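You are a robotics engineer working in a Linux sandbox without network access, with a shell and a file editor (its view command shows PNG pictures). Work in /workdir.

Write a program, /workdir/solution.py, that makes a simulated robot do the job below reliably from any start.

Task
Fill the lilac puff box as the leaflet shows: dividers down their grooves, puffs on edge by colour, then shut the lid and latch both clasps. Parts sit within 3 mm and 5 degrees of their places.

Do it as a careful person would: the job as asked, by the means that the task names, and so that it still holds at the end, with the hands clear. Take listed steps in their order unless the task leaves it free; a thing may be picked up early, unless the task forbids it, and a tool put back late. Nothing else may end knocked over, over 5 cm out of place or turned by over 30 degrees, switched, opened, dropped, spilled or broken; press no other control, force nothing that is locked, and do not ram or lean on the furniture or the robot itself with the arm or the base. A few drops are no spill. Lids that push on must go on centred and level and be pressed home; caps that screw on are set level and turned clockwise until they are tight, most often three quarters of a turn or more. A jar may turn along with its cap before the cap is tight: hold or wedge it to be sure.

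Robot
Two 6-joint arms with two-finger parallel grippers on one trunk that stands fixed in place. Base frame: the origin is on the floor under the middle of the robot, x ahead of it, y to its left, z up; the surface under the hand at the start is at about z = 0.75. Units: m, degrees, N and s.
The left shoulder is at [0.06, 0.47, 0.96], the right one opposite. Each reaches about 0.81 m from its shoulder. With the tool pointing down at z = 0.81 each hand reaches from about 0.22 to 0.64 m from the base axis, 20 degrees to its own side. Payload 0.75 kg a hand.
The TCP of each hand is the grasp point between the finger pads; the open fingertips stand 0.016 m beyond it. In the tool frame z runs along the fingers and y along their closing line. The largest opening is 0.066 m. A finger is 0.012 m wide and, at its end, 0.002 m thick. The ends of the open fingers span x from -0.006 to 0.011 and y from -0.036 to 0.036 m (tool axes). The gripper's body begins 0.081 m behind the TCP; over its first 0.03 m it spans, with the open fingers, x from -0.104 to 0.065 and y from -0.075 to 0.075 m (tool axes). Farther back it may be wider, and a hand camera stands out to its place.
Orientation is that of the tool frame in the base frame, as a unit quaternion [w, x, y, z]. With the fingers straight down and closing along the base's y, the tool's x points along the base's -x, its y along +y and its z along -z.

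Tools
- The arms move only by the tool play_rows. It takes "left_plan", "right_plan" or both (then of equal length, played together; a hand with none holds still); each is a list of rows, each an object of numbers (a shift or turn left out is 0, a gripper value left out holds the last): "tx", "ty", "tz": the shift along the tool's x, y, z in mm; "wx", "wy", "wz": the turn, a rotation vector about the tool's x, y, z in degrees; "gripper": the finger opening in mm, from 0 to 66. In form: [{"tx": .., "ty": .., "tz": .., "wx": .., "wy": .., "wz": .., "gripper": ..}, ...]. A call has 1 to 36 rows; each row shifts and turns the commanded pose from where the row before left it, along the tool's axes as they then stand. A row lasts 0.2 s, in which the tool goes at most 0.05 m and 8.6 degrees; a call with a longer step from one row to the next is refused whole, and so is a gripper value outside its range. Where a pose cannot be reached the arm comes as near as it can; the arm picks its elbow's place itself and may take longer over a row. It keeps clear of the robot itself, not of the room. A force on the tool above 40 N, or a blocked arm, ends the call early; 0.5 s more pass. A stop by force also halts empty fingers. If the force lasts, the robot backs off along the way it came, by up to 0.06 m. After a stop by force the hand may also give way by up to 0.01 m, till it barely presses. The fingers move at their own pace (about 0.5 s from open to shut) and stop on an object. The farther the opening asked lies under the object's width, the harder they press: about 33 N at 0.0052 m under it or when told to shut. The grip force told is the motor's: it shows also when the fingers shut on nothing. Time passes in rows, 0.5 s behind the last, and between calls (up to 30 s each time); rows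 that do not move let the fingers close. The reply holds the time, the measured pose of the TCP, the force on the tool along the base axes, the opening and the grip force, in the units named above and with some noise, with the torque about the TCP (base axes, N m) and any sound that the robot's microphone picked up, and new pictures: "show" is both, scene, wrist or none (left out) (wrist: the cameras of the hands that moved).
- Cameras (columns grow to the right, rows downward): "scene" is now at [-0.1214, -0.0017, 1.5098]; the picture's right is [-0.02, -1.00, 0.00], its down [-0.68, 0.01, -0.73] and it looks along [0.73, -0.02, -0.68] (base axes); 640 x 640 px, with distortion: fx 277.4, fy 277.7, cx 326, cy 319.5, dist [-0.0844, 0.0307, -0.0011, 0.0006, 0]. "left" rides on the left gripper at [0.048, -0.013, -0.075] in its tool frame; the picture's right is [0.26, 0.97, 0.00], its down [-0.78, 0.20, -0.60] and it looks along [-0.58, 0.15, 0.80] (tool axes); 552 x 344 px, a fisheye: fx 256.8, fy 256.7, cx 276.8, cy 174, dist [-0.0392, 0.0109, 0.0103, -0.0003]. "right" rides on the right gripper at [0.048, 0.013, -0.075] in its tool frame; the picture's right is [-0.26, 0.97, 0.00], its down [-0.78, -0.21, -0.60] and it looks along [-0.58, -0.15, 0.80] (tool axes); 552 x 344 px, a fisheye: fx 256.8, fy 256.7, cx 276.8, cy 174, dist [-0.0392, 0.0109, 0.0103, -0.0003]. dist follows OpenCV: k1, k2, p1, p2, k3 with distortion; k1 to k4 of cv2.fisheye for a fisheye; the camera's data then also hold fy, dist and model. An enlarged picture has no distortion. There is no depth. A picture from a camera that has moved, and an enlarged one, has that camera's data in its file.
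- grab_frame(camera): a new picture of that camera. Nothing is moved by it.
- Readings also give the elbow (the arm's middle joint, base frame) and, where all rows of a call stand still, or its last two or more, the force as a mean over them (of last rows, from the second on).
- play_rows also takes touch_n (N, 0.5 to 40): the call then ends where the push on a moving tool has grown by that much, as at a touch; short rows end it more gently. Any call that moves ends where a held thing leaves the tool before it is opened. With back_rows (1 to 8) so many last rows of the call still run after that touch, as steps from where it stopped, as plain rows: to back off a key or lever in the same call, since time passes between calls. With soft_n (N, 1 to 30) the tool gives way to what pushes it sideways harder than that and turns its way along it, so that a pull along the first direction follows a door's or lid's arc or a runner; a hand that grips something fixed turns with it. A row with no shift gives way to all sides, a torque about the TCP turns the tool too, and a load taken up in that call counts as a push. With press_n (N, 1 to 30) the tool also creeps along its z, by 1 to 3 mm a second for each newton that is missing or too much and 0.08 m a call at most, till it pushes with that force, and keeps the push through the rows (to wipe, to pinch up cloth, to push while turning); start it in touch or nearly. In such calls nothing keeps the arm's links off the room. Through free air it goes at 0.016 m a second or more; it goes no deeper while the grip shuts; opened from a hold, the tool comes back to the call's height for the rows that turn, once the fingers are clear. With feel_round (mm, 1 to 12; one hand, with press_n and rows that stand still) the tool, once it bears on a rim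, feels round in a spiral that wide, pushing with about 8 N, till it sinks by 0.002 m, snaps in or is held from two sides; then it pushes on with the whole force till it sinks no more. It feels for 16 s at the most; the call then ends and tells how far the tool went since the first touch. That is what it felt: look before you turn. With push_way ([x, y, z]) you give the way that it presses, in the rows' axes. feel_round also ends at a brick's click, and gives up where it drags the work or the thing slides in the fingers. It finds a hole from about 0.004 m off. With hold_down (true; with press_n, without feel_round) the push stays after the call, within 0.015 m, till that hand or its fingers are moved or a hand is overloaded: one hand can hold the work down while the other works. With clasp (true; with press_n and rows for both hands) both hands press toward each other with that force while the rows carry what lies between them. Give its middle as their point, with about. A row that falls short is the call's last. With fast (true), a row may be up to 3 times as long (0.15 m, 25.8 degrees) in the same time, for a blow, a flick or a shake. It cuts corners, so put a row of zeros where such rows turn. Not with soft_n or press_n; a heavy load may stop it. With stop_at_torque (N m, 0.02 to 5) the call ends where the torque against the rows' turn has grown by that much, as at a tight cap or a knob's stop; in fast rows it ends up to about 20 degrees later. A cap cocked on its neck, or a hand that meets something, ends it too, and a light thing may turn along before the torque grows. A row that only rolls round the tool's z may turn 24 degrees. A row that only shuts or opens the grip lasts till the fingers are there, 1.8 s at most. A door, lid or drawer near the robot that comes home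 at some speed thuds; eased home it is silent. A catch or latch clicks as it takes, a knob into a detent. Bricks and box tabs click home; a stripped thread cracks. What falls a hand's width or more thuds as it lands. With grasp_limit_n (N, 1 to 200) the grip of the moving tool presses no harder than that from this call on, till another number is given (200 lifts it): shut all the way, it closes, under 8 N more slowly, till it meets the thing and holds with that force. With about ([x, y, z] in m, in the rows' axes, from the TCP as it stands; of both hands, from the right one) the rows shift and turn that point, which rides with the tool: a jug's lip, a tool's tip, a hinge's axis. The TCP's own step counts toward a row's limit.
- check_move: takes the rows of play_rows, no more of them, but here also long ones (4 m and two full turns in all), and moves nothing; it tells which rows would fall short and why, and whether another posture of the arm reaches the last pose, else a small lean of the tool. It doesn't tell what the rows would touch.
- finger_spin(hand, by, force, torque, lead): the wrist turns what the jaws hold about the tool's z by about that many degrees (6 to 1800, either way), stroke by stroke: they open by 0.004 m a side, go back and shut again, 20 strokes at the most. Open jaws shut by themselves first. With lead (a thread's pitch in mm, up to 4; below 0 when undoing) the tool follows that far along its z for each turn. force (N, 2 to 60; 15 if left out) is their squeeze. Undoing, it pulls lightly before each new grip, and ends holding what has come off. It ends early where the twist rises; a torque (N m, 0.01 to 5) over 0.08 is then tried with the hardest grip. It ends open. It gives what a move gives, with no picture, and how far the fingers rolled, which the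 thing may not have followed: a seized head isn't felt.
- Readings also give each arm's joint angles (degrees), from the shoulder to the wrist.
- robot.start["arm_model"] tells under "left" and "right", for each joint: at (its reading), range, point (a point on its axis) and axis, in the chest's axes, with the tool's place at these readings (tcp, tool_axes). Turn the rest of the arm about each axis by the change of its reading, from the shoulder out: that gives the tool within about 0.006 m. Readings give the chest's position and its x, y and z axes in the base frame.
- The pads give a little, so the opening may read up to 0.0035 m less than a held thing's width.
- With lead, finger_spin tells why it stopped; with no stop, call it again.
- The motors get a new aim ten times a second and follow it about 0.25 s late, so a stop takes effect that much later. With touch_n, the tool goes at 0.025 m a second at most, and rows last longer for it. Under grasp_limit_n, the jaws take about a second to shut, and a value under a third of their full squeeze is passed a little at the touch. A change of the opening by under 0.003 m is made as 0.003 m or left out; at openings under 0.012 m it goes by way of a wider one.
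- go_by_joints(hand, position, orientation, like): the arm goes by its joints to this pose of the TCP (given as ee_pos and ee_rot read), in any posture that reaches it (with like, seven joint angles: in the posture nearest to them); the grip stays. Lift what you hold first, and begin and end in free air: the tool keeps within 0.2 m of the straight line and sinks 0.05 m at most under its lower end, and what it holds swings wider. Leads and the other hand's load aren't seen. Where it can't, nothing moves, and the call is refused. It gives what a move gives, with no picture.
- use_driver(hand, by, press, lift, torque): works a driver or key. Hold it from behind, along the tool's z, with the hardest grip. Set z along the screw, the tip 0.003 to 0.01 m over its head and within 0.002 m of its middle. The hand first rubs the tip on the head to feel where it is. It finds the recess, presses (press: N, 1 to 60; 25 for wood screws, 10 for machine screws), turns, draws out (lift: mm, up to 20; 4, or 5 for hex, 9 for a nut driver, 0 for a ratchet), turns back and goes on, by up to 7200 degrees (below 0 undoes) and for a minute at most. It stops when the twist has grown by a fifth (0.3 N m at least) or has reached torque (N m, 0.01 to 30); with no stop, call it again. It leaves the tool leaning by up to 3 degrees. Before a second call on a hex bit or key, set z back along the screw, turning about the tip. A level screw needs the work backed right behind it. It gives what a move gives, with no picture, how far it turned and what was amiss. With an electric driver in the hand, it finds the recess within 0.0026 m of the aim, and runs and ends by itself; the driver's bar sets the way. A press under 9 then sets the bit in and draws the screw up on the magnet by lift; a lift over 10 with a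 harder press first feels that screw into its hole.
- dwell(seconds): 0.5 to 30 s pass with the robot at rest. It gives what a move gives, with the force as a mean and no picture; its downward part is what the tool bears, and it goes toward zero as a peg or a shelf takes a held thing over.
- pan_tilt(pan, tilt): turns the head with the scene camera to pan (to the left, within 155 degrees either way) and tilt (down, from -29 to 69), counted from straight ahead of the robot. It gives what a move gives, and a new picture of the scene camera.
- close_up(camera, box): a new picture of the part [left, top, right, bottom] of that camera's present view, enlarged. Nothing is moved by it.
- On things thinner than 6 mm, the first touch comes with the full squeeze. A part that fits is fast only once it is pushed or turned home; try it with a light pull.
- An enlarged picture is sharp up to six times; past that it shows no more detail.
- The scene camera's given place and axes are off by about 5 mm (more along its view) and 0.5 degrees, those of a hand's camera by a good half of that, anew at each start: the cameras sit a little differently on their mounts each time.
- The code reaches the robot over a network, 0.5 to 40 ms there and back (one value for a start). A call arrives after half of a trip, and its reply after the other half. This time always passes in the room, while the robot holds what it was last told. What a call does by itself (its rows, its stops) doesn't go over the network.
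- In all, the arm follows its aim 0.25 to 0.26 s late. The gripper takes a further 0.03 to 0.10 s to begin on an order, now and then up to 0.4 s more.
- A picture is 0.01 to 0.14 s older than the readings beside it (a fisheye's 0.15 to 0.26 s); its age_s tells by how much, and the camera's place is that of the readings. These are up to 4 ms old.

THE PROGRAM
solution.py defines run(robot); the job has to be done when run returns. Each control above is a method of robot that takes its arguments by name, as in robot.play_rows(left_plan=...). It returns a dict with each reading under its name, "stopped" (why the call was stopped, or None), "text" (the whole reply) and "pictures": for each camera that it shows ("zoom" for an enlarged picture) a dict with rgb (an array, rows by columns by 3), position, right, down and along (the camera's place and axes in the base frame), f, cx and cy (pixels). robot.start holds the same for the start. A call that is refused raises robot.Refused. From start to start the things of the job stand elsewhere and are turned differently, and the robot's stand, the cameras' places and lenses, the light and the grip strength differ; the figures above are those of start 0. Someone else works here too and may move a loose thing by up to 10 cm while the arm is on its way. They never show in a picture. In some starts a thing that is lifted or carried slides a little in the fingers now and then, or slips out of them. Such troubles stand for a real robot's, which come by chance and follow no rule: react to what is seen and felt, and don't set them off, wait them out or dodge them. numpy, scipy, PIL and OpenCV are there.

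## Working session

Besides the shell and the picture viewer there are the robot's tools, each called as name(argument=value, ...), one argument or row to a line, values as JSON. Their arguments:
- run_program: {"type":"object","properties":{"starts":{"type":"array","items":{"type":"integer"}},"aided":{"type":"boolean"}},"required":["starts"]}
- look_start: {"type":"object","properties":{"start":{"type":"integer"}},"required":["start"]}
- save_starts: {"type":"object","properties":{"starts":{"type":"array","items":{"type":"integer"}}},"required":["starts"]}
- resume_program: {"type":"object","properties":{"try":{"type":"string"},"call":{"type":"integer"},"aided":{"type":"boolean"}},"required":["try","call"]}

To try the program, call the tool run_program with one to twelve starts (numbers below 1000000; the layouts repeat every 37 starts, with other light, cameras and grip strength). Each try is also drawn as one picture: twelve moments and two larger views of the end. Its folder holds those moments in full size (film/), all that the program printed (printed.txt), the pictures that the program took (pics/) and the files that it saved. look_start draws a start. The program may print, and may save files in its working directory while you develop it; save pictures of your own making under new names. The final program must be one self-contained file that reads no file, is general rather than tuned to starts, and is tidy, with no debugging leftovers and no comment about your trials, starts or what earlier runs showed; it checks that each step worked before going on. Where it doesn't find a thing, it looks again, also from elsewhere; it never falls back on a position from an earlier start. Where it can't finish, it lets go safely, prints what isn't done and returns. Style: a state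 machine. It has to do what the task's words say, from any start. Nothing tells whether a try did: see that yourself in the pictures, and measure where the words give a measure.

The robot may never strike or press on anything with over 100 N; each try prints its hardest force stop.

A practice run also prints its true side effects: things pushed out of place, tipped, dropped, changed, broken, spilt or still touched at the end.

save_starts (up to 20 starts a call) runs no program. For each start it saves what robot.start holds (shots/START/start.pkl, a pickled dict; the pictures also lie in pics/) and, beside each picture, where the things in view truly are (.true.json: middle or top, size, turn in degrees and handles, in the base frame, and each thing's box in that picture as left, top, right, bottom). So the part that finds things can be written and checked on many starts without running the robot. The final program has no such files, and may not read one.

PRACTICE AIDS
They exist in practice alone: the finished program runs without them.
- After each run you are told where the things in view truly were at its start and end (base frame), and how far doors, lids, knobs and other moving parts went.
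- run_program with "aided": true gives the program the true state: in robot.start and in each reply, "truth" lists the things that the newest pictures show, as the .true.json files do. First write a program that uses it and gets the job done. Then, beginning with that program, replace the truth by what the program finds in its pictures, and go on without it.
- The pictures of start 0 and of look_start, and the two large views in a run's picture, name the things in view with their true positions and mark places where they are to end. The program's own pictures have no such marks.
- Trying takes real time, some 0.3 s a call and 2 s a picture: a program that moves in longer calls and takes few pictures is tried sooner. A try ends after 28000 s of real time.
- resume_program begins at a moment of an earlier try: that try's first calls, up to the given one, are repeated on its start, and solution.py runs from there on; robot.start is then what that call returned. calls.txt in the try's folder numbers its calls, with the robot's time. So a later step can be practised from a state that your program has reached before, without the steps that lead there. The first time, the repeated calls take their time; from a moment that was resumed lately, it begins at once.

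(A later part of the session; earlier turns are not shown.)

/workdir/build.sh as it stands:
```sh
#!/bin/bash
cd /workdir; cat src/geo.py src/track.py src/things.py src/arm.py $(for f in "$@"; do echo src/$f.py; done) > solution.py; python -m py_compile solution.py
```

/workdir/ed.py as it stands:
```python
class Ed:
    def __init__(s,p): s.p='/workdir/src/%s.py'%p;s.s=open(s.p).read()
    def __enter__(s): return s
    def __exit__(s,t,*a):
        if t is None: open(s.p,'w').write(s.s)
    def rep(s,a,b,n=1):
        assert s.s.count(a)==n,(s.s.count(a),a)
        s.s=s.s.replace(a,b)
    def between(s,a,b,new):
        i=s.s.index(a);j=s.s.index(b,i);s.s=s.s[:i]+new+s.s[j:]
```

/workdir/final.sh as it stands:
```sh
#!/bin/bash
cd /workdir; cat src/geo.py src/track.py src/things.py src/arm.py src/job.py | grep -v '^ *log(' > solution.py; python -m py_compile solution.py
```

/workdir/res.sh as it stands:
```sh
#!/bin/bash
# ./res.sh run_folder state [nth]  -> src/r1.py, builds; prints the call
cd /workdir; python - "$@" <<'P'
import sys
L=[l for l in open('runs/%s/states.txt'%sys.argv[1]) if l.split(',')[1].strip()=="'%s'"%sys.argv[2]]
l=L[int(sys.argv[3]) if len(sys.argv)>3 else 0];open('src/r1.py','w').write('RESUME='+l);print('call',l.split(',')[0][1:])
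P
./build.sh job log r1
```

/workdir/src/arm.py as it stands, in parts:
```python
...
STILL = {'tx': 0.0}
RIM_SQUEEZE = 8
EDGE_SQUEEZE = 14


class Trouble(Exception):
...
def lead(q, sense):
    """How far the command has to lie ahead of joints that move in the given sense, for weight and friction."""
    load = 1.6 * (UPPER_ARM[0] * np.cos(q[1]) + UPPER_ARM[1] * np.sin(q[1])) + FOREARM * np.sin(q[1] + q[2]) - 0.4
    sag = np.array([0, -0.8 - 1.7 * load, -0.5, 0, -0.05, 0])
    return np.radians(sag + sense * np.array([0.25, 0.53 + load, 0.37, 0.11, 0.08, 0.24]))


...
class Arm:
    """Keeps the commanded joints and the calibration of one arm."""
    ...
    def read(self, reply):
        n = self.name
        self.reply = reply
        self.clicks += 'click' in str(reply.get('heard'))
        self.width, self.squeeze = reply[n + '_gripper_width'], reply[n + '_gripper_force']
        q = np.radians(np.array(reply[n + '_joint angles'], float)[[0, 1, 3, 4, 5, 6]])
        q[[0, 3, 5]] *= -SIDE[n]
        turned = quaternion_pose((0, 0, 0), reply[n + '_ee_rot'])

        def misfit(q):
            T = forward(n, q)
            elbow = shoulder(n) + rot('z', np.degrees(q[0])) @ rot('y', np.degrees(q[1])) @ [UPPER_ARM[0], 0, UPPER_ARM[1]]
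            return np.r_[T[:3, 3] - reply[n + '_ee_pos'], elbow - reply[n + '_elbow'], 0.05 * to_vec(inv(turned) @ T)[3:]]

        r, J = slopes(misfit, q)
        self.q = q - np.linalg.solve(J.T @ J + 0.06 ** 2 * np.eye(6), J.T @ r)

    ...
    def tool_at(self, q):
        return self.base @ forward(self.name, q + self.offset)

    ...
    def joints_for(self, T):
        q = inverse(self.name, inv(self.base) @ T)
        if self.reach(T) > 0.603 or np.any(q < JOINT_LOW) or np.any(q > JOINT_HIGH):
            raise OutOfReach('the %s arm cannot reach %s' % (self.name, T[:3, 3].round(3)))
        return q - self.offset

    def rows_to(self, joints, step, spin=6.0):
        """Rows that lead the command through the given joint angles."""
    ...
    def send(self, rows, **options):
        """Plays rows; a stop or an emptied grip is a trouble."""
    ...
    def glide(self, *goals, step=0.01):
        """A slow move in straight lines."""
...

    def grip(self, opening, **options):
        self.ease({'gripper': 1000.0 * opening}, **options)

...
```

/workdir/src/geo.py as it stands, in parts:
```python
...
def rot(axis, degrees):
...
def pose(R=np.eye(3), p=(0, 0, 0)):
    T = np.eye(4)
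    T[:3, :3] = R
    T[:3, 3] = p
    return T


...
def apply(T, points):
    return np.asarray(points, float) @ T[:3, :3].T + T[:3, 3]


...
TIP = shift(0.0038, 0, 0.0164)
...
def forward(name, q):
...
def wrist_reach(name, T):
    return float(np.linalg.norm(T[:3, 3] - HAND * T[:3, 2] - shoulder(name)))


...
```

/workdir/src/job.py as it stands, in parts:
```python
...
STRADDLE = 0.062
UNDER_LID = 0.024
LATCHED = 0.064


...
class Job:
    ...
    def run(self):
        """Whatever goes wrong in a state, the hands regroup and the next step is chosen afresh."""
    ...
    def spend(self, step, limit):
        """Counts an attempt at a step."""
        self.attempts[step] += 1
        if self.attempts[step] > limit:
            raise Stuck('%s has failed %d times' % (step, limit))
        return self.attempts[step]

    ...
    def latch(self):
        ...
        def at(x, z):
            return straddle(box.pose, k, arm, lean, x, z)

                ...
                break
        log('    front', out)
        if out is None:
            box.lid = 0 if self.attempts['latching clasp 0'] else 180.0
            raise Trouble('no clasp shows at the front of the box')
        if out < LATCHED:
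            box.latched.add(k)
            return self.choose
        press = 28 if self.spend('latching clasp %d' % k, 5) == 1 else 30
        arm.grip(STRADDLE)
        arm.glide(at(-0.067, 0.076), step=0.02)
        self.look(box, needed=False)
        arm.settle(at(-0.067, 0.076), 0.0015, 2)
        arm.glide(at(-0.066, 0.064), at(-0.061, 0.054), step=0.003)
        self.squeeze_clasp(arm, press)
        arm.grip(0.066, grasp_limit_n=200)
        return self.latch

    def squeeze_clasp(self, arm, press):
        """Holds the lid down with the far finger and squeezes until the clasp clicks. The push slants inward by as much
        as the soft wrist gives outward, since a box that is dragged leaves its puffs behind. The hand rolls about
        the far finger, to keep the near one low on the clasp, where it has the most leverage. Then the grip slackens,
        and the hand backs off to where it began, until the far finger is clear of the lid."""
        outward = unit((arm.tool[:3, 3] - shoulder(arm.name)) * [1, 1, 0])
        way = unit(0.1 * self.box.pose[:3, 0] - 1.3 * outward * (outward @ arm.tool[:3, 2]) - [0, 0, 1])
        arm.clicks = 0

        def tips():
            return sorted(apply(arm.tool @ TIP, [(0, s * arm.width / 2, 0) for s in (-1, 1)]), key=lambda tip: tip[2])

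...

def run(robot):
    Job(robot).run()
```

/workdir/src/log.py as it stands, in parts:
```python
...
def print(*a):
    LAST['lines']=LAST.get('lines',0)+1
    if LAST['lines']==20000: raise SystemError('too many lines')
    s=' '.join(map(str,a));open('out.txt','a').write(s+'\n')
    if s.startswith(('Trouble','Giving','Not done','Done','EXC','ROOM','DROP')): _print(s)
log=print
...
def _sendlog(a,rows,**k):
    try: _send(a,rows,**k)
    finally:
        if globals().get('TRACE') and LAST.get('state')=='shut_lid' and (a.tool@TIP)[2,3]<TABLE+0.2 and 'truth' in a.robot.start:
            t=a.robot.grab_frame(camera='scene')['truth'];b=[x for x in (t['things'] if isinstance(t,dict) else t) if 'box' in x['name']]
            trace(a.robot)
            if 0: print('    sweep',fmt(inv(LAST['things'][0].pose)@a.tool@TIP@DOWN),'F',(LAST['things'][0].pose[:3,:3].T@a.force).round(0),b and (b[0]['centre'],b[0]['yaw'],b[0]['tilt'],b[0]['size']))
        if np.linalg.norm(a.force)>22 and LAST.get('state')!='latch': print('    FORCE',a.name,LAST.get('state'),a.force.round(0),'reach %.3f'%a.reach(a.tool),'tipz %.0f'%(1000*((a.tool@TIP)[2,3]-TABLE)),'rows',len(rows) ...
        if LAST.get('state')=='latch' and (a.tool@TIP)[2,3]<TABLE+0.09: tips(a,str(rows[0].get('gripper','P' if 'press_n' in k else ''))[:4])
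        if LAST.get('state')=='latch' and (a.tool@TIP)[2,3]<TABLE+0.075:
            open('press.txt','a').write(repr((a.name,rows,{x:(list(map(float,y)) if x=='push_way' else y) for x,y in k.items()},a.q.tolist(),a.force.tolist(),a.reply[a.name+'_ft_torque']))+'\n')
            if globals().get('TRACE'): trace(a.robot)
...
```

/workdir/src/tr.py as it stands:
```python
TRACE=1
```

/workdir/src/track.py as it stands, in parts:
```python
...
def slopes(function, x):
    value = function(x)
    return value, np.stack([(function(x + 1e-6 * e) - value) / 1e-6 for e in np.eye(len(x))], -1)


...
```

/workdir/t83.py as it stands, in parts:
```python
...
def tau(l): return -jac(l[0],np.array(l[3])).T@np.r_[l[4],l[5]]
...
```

```bash
cd /workdir
python - <<'P'
from ed import Ed
import re
with Ed('arm') as e:
    e.rep("EDGE_SQUEEZE = 14\n","EDGE_SQUEEZE = 14\nSTIFFNESS = np.array([65, 245, 255, 50, 100, 22])\n")
    e.rep("""        self.width, self.squeeze = reply[n + '_gripper_width'], reply[n + '_gripper_force']
""","""        self.width, self.squeeze, self.force = (reply[n + key] for key in ('_gripper_width', '_gripper_force', '_force'))
""")
    e.rep("""    def grip(self, opening, **options):
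""","""    def bear(self, T, point, force, *rows, **options):
        \"\"\"Aims beyond a pose by as much as the soft joints give when a point of the tool pushes with a force.\"\"\"
        q = self.joints_for(T)
        command = q + lead(q, 0) + force @ slopes(lambda q: apply(self.tool_at(q), point), q)[1] / STIFFNESS
        self.send(self.rows_to([command], 0.003, 2.0) + list(rows), **options)
        self.command = command

    def grip(self, opening, **options):
""")
s=open('src/job.py').read()
a=s.index("    def squeeze_clasp(self");b=s.index("def run(robot)")
s=s[:a]+'''    def squeeze_clasp(self, arm, upright):
        """Holds the lid down with the far finger and squeezes until the clasp clicks. The push is straight down, since
        a box that is dragged leaves its puffs behind. The hand rolls about the far finger, to keep the near one low
        on the clasp, where it has the most leverage. The grip slackens before the push ends."""
        side = np.sign(upright[2, 1])
        arm.clicks, push = 0, LID_PUSH

        def bear(force, *rows, **options):
            far = apply(TIP, (0, side * arm.width / 2, 0))
            roll = np.degrees(np.arcsin(UNDER_LID / arm.width) - np.arcsin(abs(upright[2, 1])))
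            R = rot_about(self.box.pose[:3, 1], -roll) @ upright[:3, :3]
            arm.bear(pose(R, apply(arm.tool, far) - R @ far), far, (0, 0, -force), *rows, STILL, **options)

        with suppress(Trouble):
            for share in (0.25, 0.5, 0.75):
                bear(share * push, STILL)
            for limit in range(4, 34, 2):
                bear(push, {'gripper': 42.0}, grasp_limit_n=limit)
                push = np.clip(push + 0.5 * (LID_PUSH - arm.force[2]), 0.7 * LID_PUSH, 1.3 * LID_PUSH)
                log('    push %.1f' % push)
                if arm.clicks or arm.width < 0.048:
                    break
        arm.send([{'gripper': 42.0}, STILL, STILL], grasp_limit_n=8)
        arm.send([{'gripper': 1000 * arm.width - 3.5}, STILL, STILL], grasp_limit_n=2)
        for share in (0.5, 0.15) * (arm.force[2] > 15):
            bear(share * push, STILL)
        arm.glide(pose(p=self.box.pose[:3, :3] @ (-0.003, 0, 0.008)) @ arm.tool, step=0.003)


'''+s[b:]
s=s.replace("R = rot_about(self.box.pose[:3, 1], -roll) @ upright[:3, :3]","R = B @ rot('y', -roll) @ B.T @ upright[:3, :3]").replace("side = np.sign(upright[2, 1])\n","B, side = self.box.pose[:3, :3], np.sign(upright[2, 1])\n").replace("pose(p=self.box.pose[:3, :3] @ (-0.003, 0, 0.008))","pose(p=B @ (-0.003, 0, 0.008))")
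s=s.replace("        press = 28 if self.spend('latching clasp %d' % k, 5) == 1 else 30\n","        self.spend('latching clasp %d' % k, 5)\n").replace("self.squeeze_clasp(arm, press)","self.squeeze_clasp(arm, at(0, 0))").replace("UNDER_LID = 0.024\n","UNDER_LID = 0.024\nLID_PUSH = 31.0\n")
open('src/job.py','w').write(s)
s=open('src/log.py').read()
s=re.sub(r"Arm.force=property.*\n","",s)
s=s.replace("@a.force).round","@np.array(a.force)).round").replace("a.force.round(0)","np.round(a.force)").replace("a.force.tolist()","list(a.force)")
s=s.replace("tips(a,str(rows[0].get('gripper','P' if 'press_n' in k else ''))[:4])","tips(a,str(k.get('grasp_limit_n','')))")
open('src/log.py','w').write(s)
P
cat > t85.sh <<'P'
#!/bin/bash
# traced latch calls
awk '/^LATCH/{n++} n>0' runs/$1/out.txt | grep -E "TRACE|near|click|stopped|LATCH|front|EXC|Error|Trouble" | sed -e 's/TRACE  box//' -e 's/ tilt 0//' -e 's/ F \[/ [/' | awk '/near/{if(a)print a;a=$0;next} /click|stopped|LATCH|front|Trouble|Error/{print;next} {print a " |" $0; a=""}' | sed -e 's/  */ /g' -e 's/ div \([^ ]*\) puffs \([^ ]* [^ ]*\).*mean/ \1 P \2 m/' -e 's/ Y .*//' -e 's/ 779.\]/]/' -e 's/near/n/' -e 's/far/f/' | cut -c1-140
P
chmod +x t85.sh; ./res.sh 072_start605 latch; grep -m1 "STATE latch" runs/072_start605/out.txt; ./build.sh job log r1 tr
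```

```text
call 698
STATE latch call 697 t 916 goal 11
```

resume_program(
  try="072_start605",
  call=698,
  aided=true,
)

```text
start 605: the program ran to its end; ended at 1218 s after 282 calls; force stops 0; side effects: none; picture: runs/074_start605/film.png
truly, at the start (base frame, m): lilac puff box middle [0.269, 0.054, 0.779], turned -80.0 degrees; divider middle [0.378, 0.47, 0.785], turned -91.0 degrees; divider middle [0.377, 0.432, 0.785], turned -91.0 degrees; divider middle [0.376, 0.394, 0.785], turned -91.0 degrees; divider middle [0.376, 0.356, 0.785], turned -91.0 degrees; divider middle [0.375, 0.318, 0.785], turned -91.0 degrees; brown cushion puff middle [0.368, -0.144, 0.785], turned -4.0 degrees; brown cushion puff middle [0.437, -0.306, 0.785], turned -4.0 degrees; purple cushion puff middle [0.281, -0.243, 0.785], turned -4.0 degrees; purple cushion puff middle [0.444, -0.202, 0.785], turned -4.0 degrees; pink cushion puff middle [0.357, -0.3, 0.785], turned -4.0 degrees; pink cushion puff middle [0.288, -0.139, 0.785], turned -4.0 degrees; yellow cushion puff middle [0.364, -0.196, 0.785], turned -4.0 degrees; yellow cushion puff middle [0.44, -0.254, 0.785], turned -4.0 degrees; green cushion puff middle [0.284, -0.191, 0.785], turned -4.0 degrees; green cushion puff middle [0.36, -0.248, 0.785], turned -4.0 degrees
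truly, at the end (base frame, m): lilac puff box middle [0.331, 0.089, 0.779], turned -88.0 degrees; divider middle [0.33, 0.177, 0.781], turned -88.0 degrees; divider middle [0.332, 0.133, 0.781], turned -88.0 degrees; divider middle [0.333, 0.089, 0.781], turned -88.0 degrees; divider middle [0.334, 0.046, 0.781], turned -88.0 degrees; divider middle [0.336, 0.001, 0.781], turned -88.0 degrees; brown cushion puff middle [0.321, 0.189, 0.781], turned 3.0 degrees; brown cushion puff middle [0.32, 0.206, 0.781], turned 2.0 degrees; purple cushion puff middle [0.325, 0.144, 0.781], turned 3.0 degrees; purple cushion puff middle [0.323, 0.163, 0.781], turned 2.0 degrees; pink cushion puff middle [0.328, 0.101, 0.781], turned 2.0 degrees; pink cushion puff middle [0.327, 0.118, 0.781], turned 3.0 degrees; yellow cushion puff middle [0.331, 0.076, 0.781], turned 2.0 degrees; yellow cushion puff middle [0.331, 0.059, 0.781], turned 2.0 degrees; green cushion puff middle [0.333, 0.033, 0.781], turned 2.0 degrees; green cushion puff middle [0.334, 0.015, 0.781], turned 3.0 degrees
Giving up: latching clasp 0 has failed 5 times
Not done: 2 clasps to latch
Done score: n 15 worst P0 9.5 P1 8.9 P2 7.7 yaw 1
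```

```bash
cd /workdir && ./t85.sh 074_start605 | head -70
```

```text
LATCH 0 right 30 3.0
 front 0.07453557812358771
 n [-66.1 70.8 75.9] f [-7.3 71. 95.3] al 18.2 w 61.9 0.1 [-6.3 -8.4 1.4]
 n [-66.4 71.3 74.6] f [-7.6 71.6 93.7] al 18.0 w 61.9 0.1 [ 5.2 7.9 -3.9]
 n [-61.7 75.1 56.3] f [-2.9 75.2 75.6] al 18.2 w 61.9 0.5 [-4.3 -3.8 3.6] | [292. 78.] 15.4 0.6 P 1 -0 m 1.0
 n [-58.5 75. 51.8] f [-0.6 74.3 75.4] al 22.2 w 62.5 1.6 [2.8 4.8 8. ] | [295. 78.] 14.5 -0.3 P -1 -2 m -0.0
 n [-58.6 75. 51.7] f [-1.1 74.2 75.1] al 22.2 w 62.1 0.3 [ 1.1 0.5 13.8] | [295. 78.] 14.5 -0.3 P -1 -2 m -0.0
 n [-58.5 75. 51.7] f [-1. 74.2 75.1] al 22.2 w 62.1 1.0 [ 0.1 0.9 14.1] | [295. 78.] 14.5 -0.3 P -1 -2 m -0.0
 4 n [-58.5 75. 51.7] f [-1. 74.2 75.1] al 22.2 w 62.1 1.1 [-0.5 -0.3 13.6] | [295. 78.] 14.5 -0.3 P -1 -2 m -0.0
 6 n [-58.5 75. 51.7] f [-1. 74.2 75.1] al 22.2 w 62.1 0.0 [-0.3 -0.5 14.2] | [295. 78.] 14.5 -0.3 P -1 -2 m -0.0
 8 n [-58.2 74.9 51.8] f [-1.1 74.2 75.1] al 22.2 w 61.7 6.6 [-0.2 -0.1 14.8] | [295. 78.] 14.5 -0.3 P -1 -2 m -0.1
 10 n [-58.1 74.8 51.8] f [-1.2 74.1 75. ] al 22.2 w 61.4 9.7 [ 0. -1.1 14.6] | [295. 78.] 14.3 -0.1 P -1 -2 m -0.2
 12 n [-57.9 74.9 51.8] f [-1.2 74.2 75. ] al 22.3 w 61.2 12.0 [ 1.6 4.1 14.5] | [295. 78.] 14.3 -0.1 P -1 -2 m -0.2
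 14 n [-57.7 74.9 51.9] f [-1.6 74.2 74.8] al 22.2 w 60.6 13.6 [ 2.3 4.1 14.4] | [295. 78.] 14.3 -0.1 P -1 -2 m -0.2
 16 n [-58.1 75. 52.1] f [-3. 74.4 75.1] al 22.7 w 59.7 13.4 [ 0.9 4.7 15.1] | [295. 78.] 14.7 0.3 P -1 -1 m 0.0
 18 n [-58. 75. 52.] f [-4.1 74.6 75. ] al 23.1 w 58.7 13.2 [ 1.7 3.9 13.2] | [295. 78.] 14.7 0.3 P -0 -0 m 0.1
 20 n [-57.6 75.3 52.9] f [-6.8 75.3 74.9] al 23.5 w 55.3 15.4 [-0.9 0.9 16.9] | [295. 78.] 14.7 0.3 P -0 -0 m 0.1
 22 n [-56.9 75.9 53.6] f [-9.7 75.6 75.1] al 24.5 w 51.9 19.0 [-1.9 -0.6 18.1] | [295. 78.] 14.7 0.3 P -0 -0 m 0.3
 24 n [-55.3 76.7 55.5] f [-12.5 76.4 75.1] al 24.6 w 47.1 12.2 [-3.1 -2.6 16.1] | [296. 79.] 14.0 0.9 P -2 -2 m -0.1
 8 n [-55.5 76.9 55.5] f [-12.5 76.5 75.1] al 24.5 w 47.3 8.2 [-2.5 -3.7 16.7] | [296. 79.] 14.0 0.9 P -2 -2 m -0.1
 2 n [-56. 76.9 55.2] f [-12.4 76.5 75. ] al 24.5 w 47.9 4.2 [-3. -2.3 16.6] | [296. 79.] 14.0 1.1 P -2 -2 m -0.1
 n [-47.4 79.5 58.3] f [-9.4 79. 78.6] al 28.1 w 43.1 0.4 [ 4.9 9.8 -4.1] | [302. 81.] 12.3 0.5 P -3 -4 m -1.2
 |TRACE latch box [306. 83.] 10.9 -0.7 P -4 -4 m -2.0
LATCH 0 right 30 3.0
 front 0.06597246334362106
 n [-62.4 77.3 60.4] f [-3.5 77.3 79.6] al 18.0 w 61.9 0.0 [-3.2 -4.6 2. ] | [306. 83.] 10.9 -0.7 P -4 -4 m -2.0
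 n [-61.8 75.9 53.1] f [-4.4 75.9 76.1] al 21.8 w 61.9 0.4 [1.6 2. 5.1] | [306. 83.] 10.9 0.4 P -3 -3 m -1.0
 n [-61.4 76.2 52.8] f [-4.2 75.4 75.8] al 21.9 w 61.7 0.1 [ 3.3 3.6 12.5] | [306. 83.] 10.9 0.4 P -3 -3 m -1.0
 n [-61.6 76.2 52.8] f [-4.3 75.4 75.7] al 21.7 w 61.7 0.0 [ 1.1 0.9 16.4] | [306. 83.] 10.9 0.4 P -3 -3 m -1.0
 4 n [-61.6 76.2 52.8] f [-4.3 75.4 75.7] al 21.7 w 61.7 0.1 [ 0.6 1.2 16.5] | [306. 83.] 10.9 0.4 P -3 -3 m -1.0
 6 n [-61.4 76.1 52.8] f [-4.4 75.4 75.5] al 21.7 w 61.4 6.6 [-0.8 -2.4 14.8] | [306. 83.] 10.9 0.3 P -3 -3 m -1.1
 8 n [-61.5 76. 52.7] f [-4.5 75.3 75.4] al 21.7 w 61.4 6.0 [-0. -3. 15.3] | [306. 83.] 10.9 0.3 P -3 -3 m -1.1
 10 n [-60.9 76.1 52.8] f [-4.5 75.2 75.4] al 21.9 w 60.8 8.6 [ 3.1 3.5 16.5] | [306. 83.] 10.9 0.3 P -3 -3 m -1.2
 12 n [-60.9 75.9 52.8] f [-4.7 75.3 75.4] al 21.9 w 60.6 11.7 [ 0.9 1.3 16.7] | [306. 83.] 10.9 0.3 P -3 -3 m -1.1
 14 n [-60.9 75.9 52.8] f [-4.8 75.3 75.3] al 21.9 w 60.4 14.9 [ 1.2 -0.3 16. ] | [306. 83.] 10.9 0.3 P -3 -3 m -1.1
 16 n [-60.8 75.9 52.8] f [-4.8 75.3 75.3] al 21.9 w 60.4 14.4 [ 1. 0.3 16.6] | [306. 83.] 10.9 0.3 P -3 -3 m -1.2
 18 n [-60.8 75.9 52.8] f [-4.8 75.3 75.3] al 21.9 w 60.4 14.3 [ 1.4 0.1 17.1] | [306. 83.] 10.7 0.1 P -4 -4 m -1.4
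 20 n [-60.5 76. 53.4] f [-6. 75.5 75.2] al 21.8 w 58.7 15.9 [ 0.7 -1.4 17.2] | [306. 83.] 10.9 0.3 P -3 -3 m -1.1
 22 n [-60.5 75.9 53.9] f [-7.1 75.6 75.5] al 22.0 w 57.6 17.3 [-1.9 -1.9 16.9] | [306. 83.] 10.9 0.3 P -3 -3 m -1.1
 24 n [-57.8 77.9 57.5] f [-13.3 77.5 75.3] al 21.8 w 47.9 15.5 [ 1.1 0.8 18.3] | [308. 84.] 10.2 -0.2 P -5 -5 m -2.8
 8 n [-58.2 77.9 57.4] f [-13.6 77.5 75.4] al 22.0 w 48.1 8.4 [ 0.1 1. 16.9] | [308. 84.] 10.2 -0.2 P -5 -5 m -2.8
 2 n [-58.9 77.9 57.1] f [-13.6 77.7 75.4] al 21.9 w 48.8 2.7 [-2. -2.6 17.7] | [308. 84.] 10.2 -0.2 P -5 -5 m -2.6
 n [-53. 82. 57.7] f [-13.5 81.5 78.5] al 27.8 w 44.6 0.1 [ 3.5 8.7 -2.9] | [311. 86.] 8.9 0.2 P -6 -6 m -2.9
 |TRACE latch box [313. 87.] 8.3 -0.5 P -6 -7 m -3.4
LATCH 0 right 20 2.0
 front 0.06571681593674918
 n [-60.4 76.5 66.7] f [-1.9 76.3 85.9] al 18.2 w 61.6 0.3 [ -6.2 -12.9 2.2]
 n [-58.7 74.1 60.3] f [-1.6 73.7 83.4] al 22.0 w 61.6 0.8 [2.6 4.5 1.9] | [315. 87.] 7.6 -0.2 P -6 -6 m -3.1
 n [-61.2 71. 52.6] f [-3.9 70.6 75.1] al 21.5 w 61.6 0.1 [3.6 7.8 8.3] | [315. 87.] 7.9 -0.0 P -5 -5 m -3.0
 n [-61. 71.1 52.1] f [-4.1 70.6 75.2] al 22.1 w 61.4 0.1 [ 1.3 4. 19.1] | [315. 87.] 7.6 -0.2 P -6 -6 m -3.1
 4 n [-61.1 71.1 52. ] f [-4.2 70.5 75.2] al 22.2 w 61.4 0.0 [ 4.7 10.5 20.2] | [315. 87.] 7.6 -0.2 P -6 -6 m -3.2
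 6 n [-61.1 71.1 52. ] f [-4.2 70.5 75.2] al 22.2 w 61.4 0.0 [ 4. 9.4 21.1] | [315. 87.] 7.6 -0.3 P -6 -6 m -3.3
 8 n [-60.3 70.6 52.3] f [-4.8 70. 75. ] al 22.2 w 60.0 6.3 [-0.7 -1.9 18.7] | [315. 87.] 7.5 -0.7 P -7 -7 m -3.7
 10 n [-60.1 70.6 52.4] f [-4.8 70. 74.9] al 22.2 w 59.7 9.4 [ 1.3 3.6 19.9] | [315. 87.] 7.5 -0.7 P -7 -7 m -3.7
 12 n [-59.7 70.6 52.3] f [-4.7 70. 75. ] al 22.3 w 59.5 12.0 [ 2.8 6.1 20.6] | [315. 86.] 7.5 -0.6 P -7 -7 m -3.5
 14 n [-59.4 70.6 52.3] f [-4.6 70. 74.9] al 22.4 w 59.3 14.3 [ 2.7 6.6 20.8] | [315. 86.] 7.5 -0.6 P -7 -7 m -3.5
 16 n [-59.4 70.7 52.2] f [-4.6 70.1 74.9] al 22.5 w 59.3 14.2 [ 3.9 6.8 20.3] | [315. 86.] 7.5 -0.6 P -7 -7 m -3.5
 18 n [-59.4 70.7 52.2] f [-4.6 70. 74.9] al 22.5 w 59.3 14.7 [ 3.4 6.4 20.8] | [314. 86.] 7.5 0.4 P -6 -6 m -2.5
 20 n [-59.3 70.6 52.3] f [-4.9 70. 74.8] al 22.4 w 58.9 18.9 [ 2.1 2. 20.1] | [314. 86.] 7.5 0.4 P -6 -6 m -2.5
 22 n [-59.3 70.6 52.4] f [-4.9 70. 74.9] al 22.4 w 58.9 19.3 [ 1.1 2. 19.6] | [314. 86.] 7.5 0.4 P -6 -6 m -2.6
 24 n [-58.6 71.5 55.2] f [-10.5 70.9 74.8] al 22.2 w 51.9 25.1 [-1.1 0.8 23.2] | [315. 87.] 7.5 -0.7 P -7 -7 m -3.7
 26 n [-58.6 71.5 55.4] f [-10.9 71. 74.8] al 22.1 w 51.5 23.9 [-0.6 0.2 22.7] | [315. 87.] 7.5 -0.5 P -6 -7 m -3.4
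 28 n [-58.4 71.7 55.6] f [-11.3 71.1 74.8] al 22.1 w 50.9 22.6 [ 2.7 6.9 23.1] | [315. 87.] 7.5 -0.5 P -6 -6 m -3.3
 30 n [-58.4 71.7 55.6] f [-11.3 71.1 74.8] al 22.2 w 50.9 22.7 [ 1.9 6.2 23.7] | [315. 87.] 7.5 -0.5 P -6 -6 m -3.3
 32 n [-58.4 71.8 55.6] f [-11.4 71.2 74.7] al 22.2 w 50.7 22.0 [ 1.8 5.5 21.8] | [315. 87.] 7.5 -0.5 P -6 -6 m -3.3
 8 n [-59. 71.4 55.7] f [-11.4 70.9 75.3] al 22.4 w 51.5 9.1 [-2.2 -7.2 20.3] | [315. 87.] 7.5 -0.5 P -6 -6 m -3.3
 2 n [-59.8 71.6 55.2] f [-11.3 71.1 75.1] al 22.3 w 52.4 3.6 [ 2.3 7.2 22.2] | [315. 87.] 7.6 -0.3 P -6 -6 m -3.3
 n [-57.4 72.5 57.8] f [-12.8 72.3 75.9] al 22.0 w 48.1 2.4 [-0.6 -0.6 2.5] | [316. 88.] 7.2 -0.3 P -7 -7 m -3.5
 n [-44.5 80.3 74.1] f [-2.3 79.7 95. ] al 26.2 w 47.1 0.1 [ 3.6 7.8 -3.5] |TRACE latch box [322. 90.] 4.6 0.1 P -7 -7 m -3.2
LATCH 0 left 10 1.0
```

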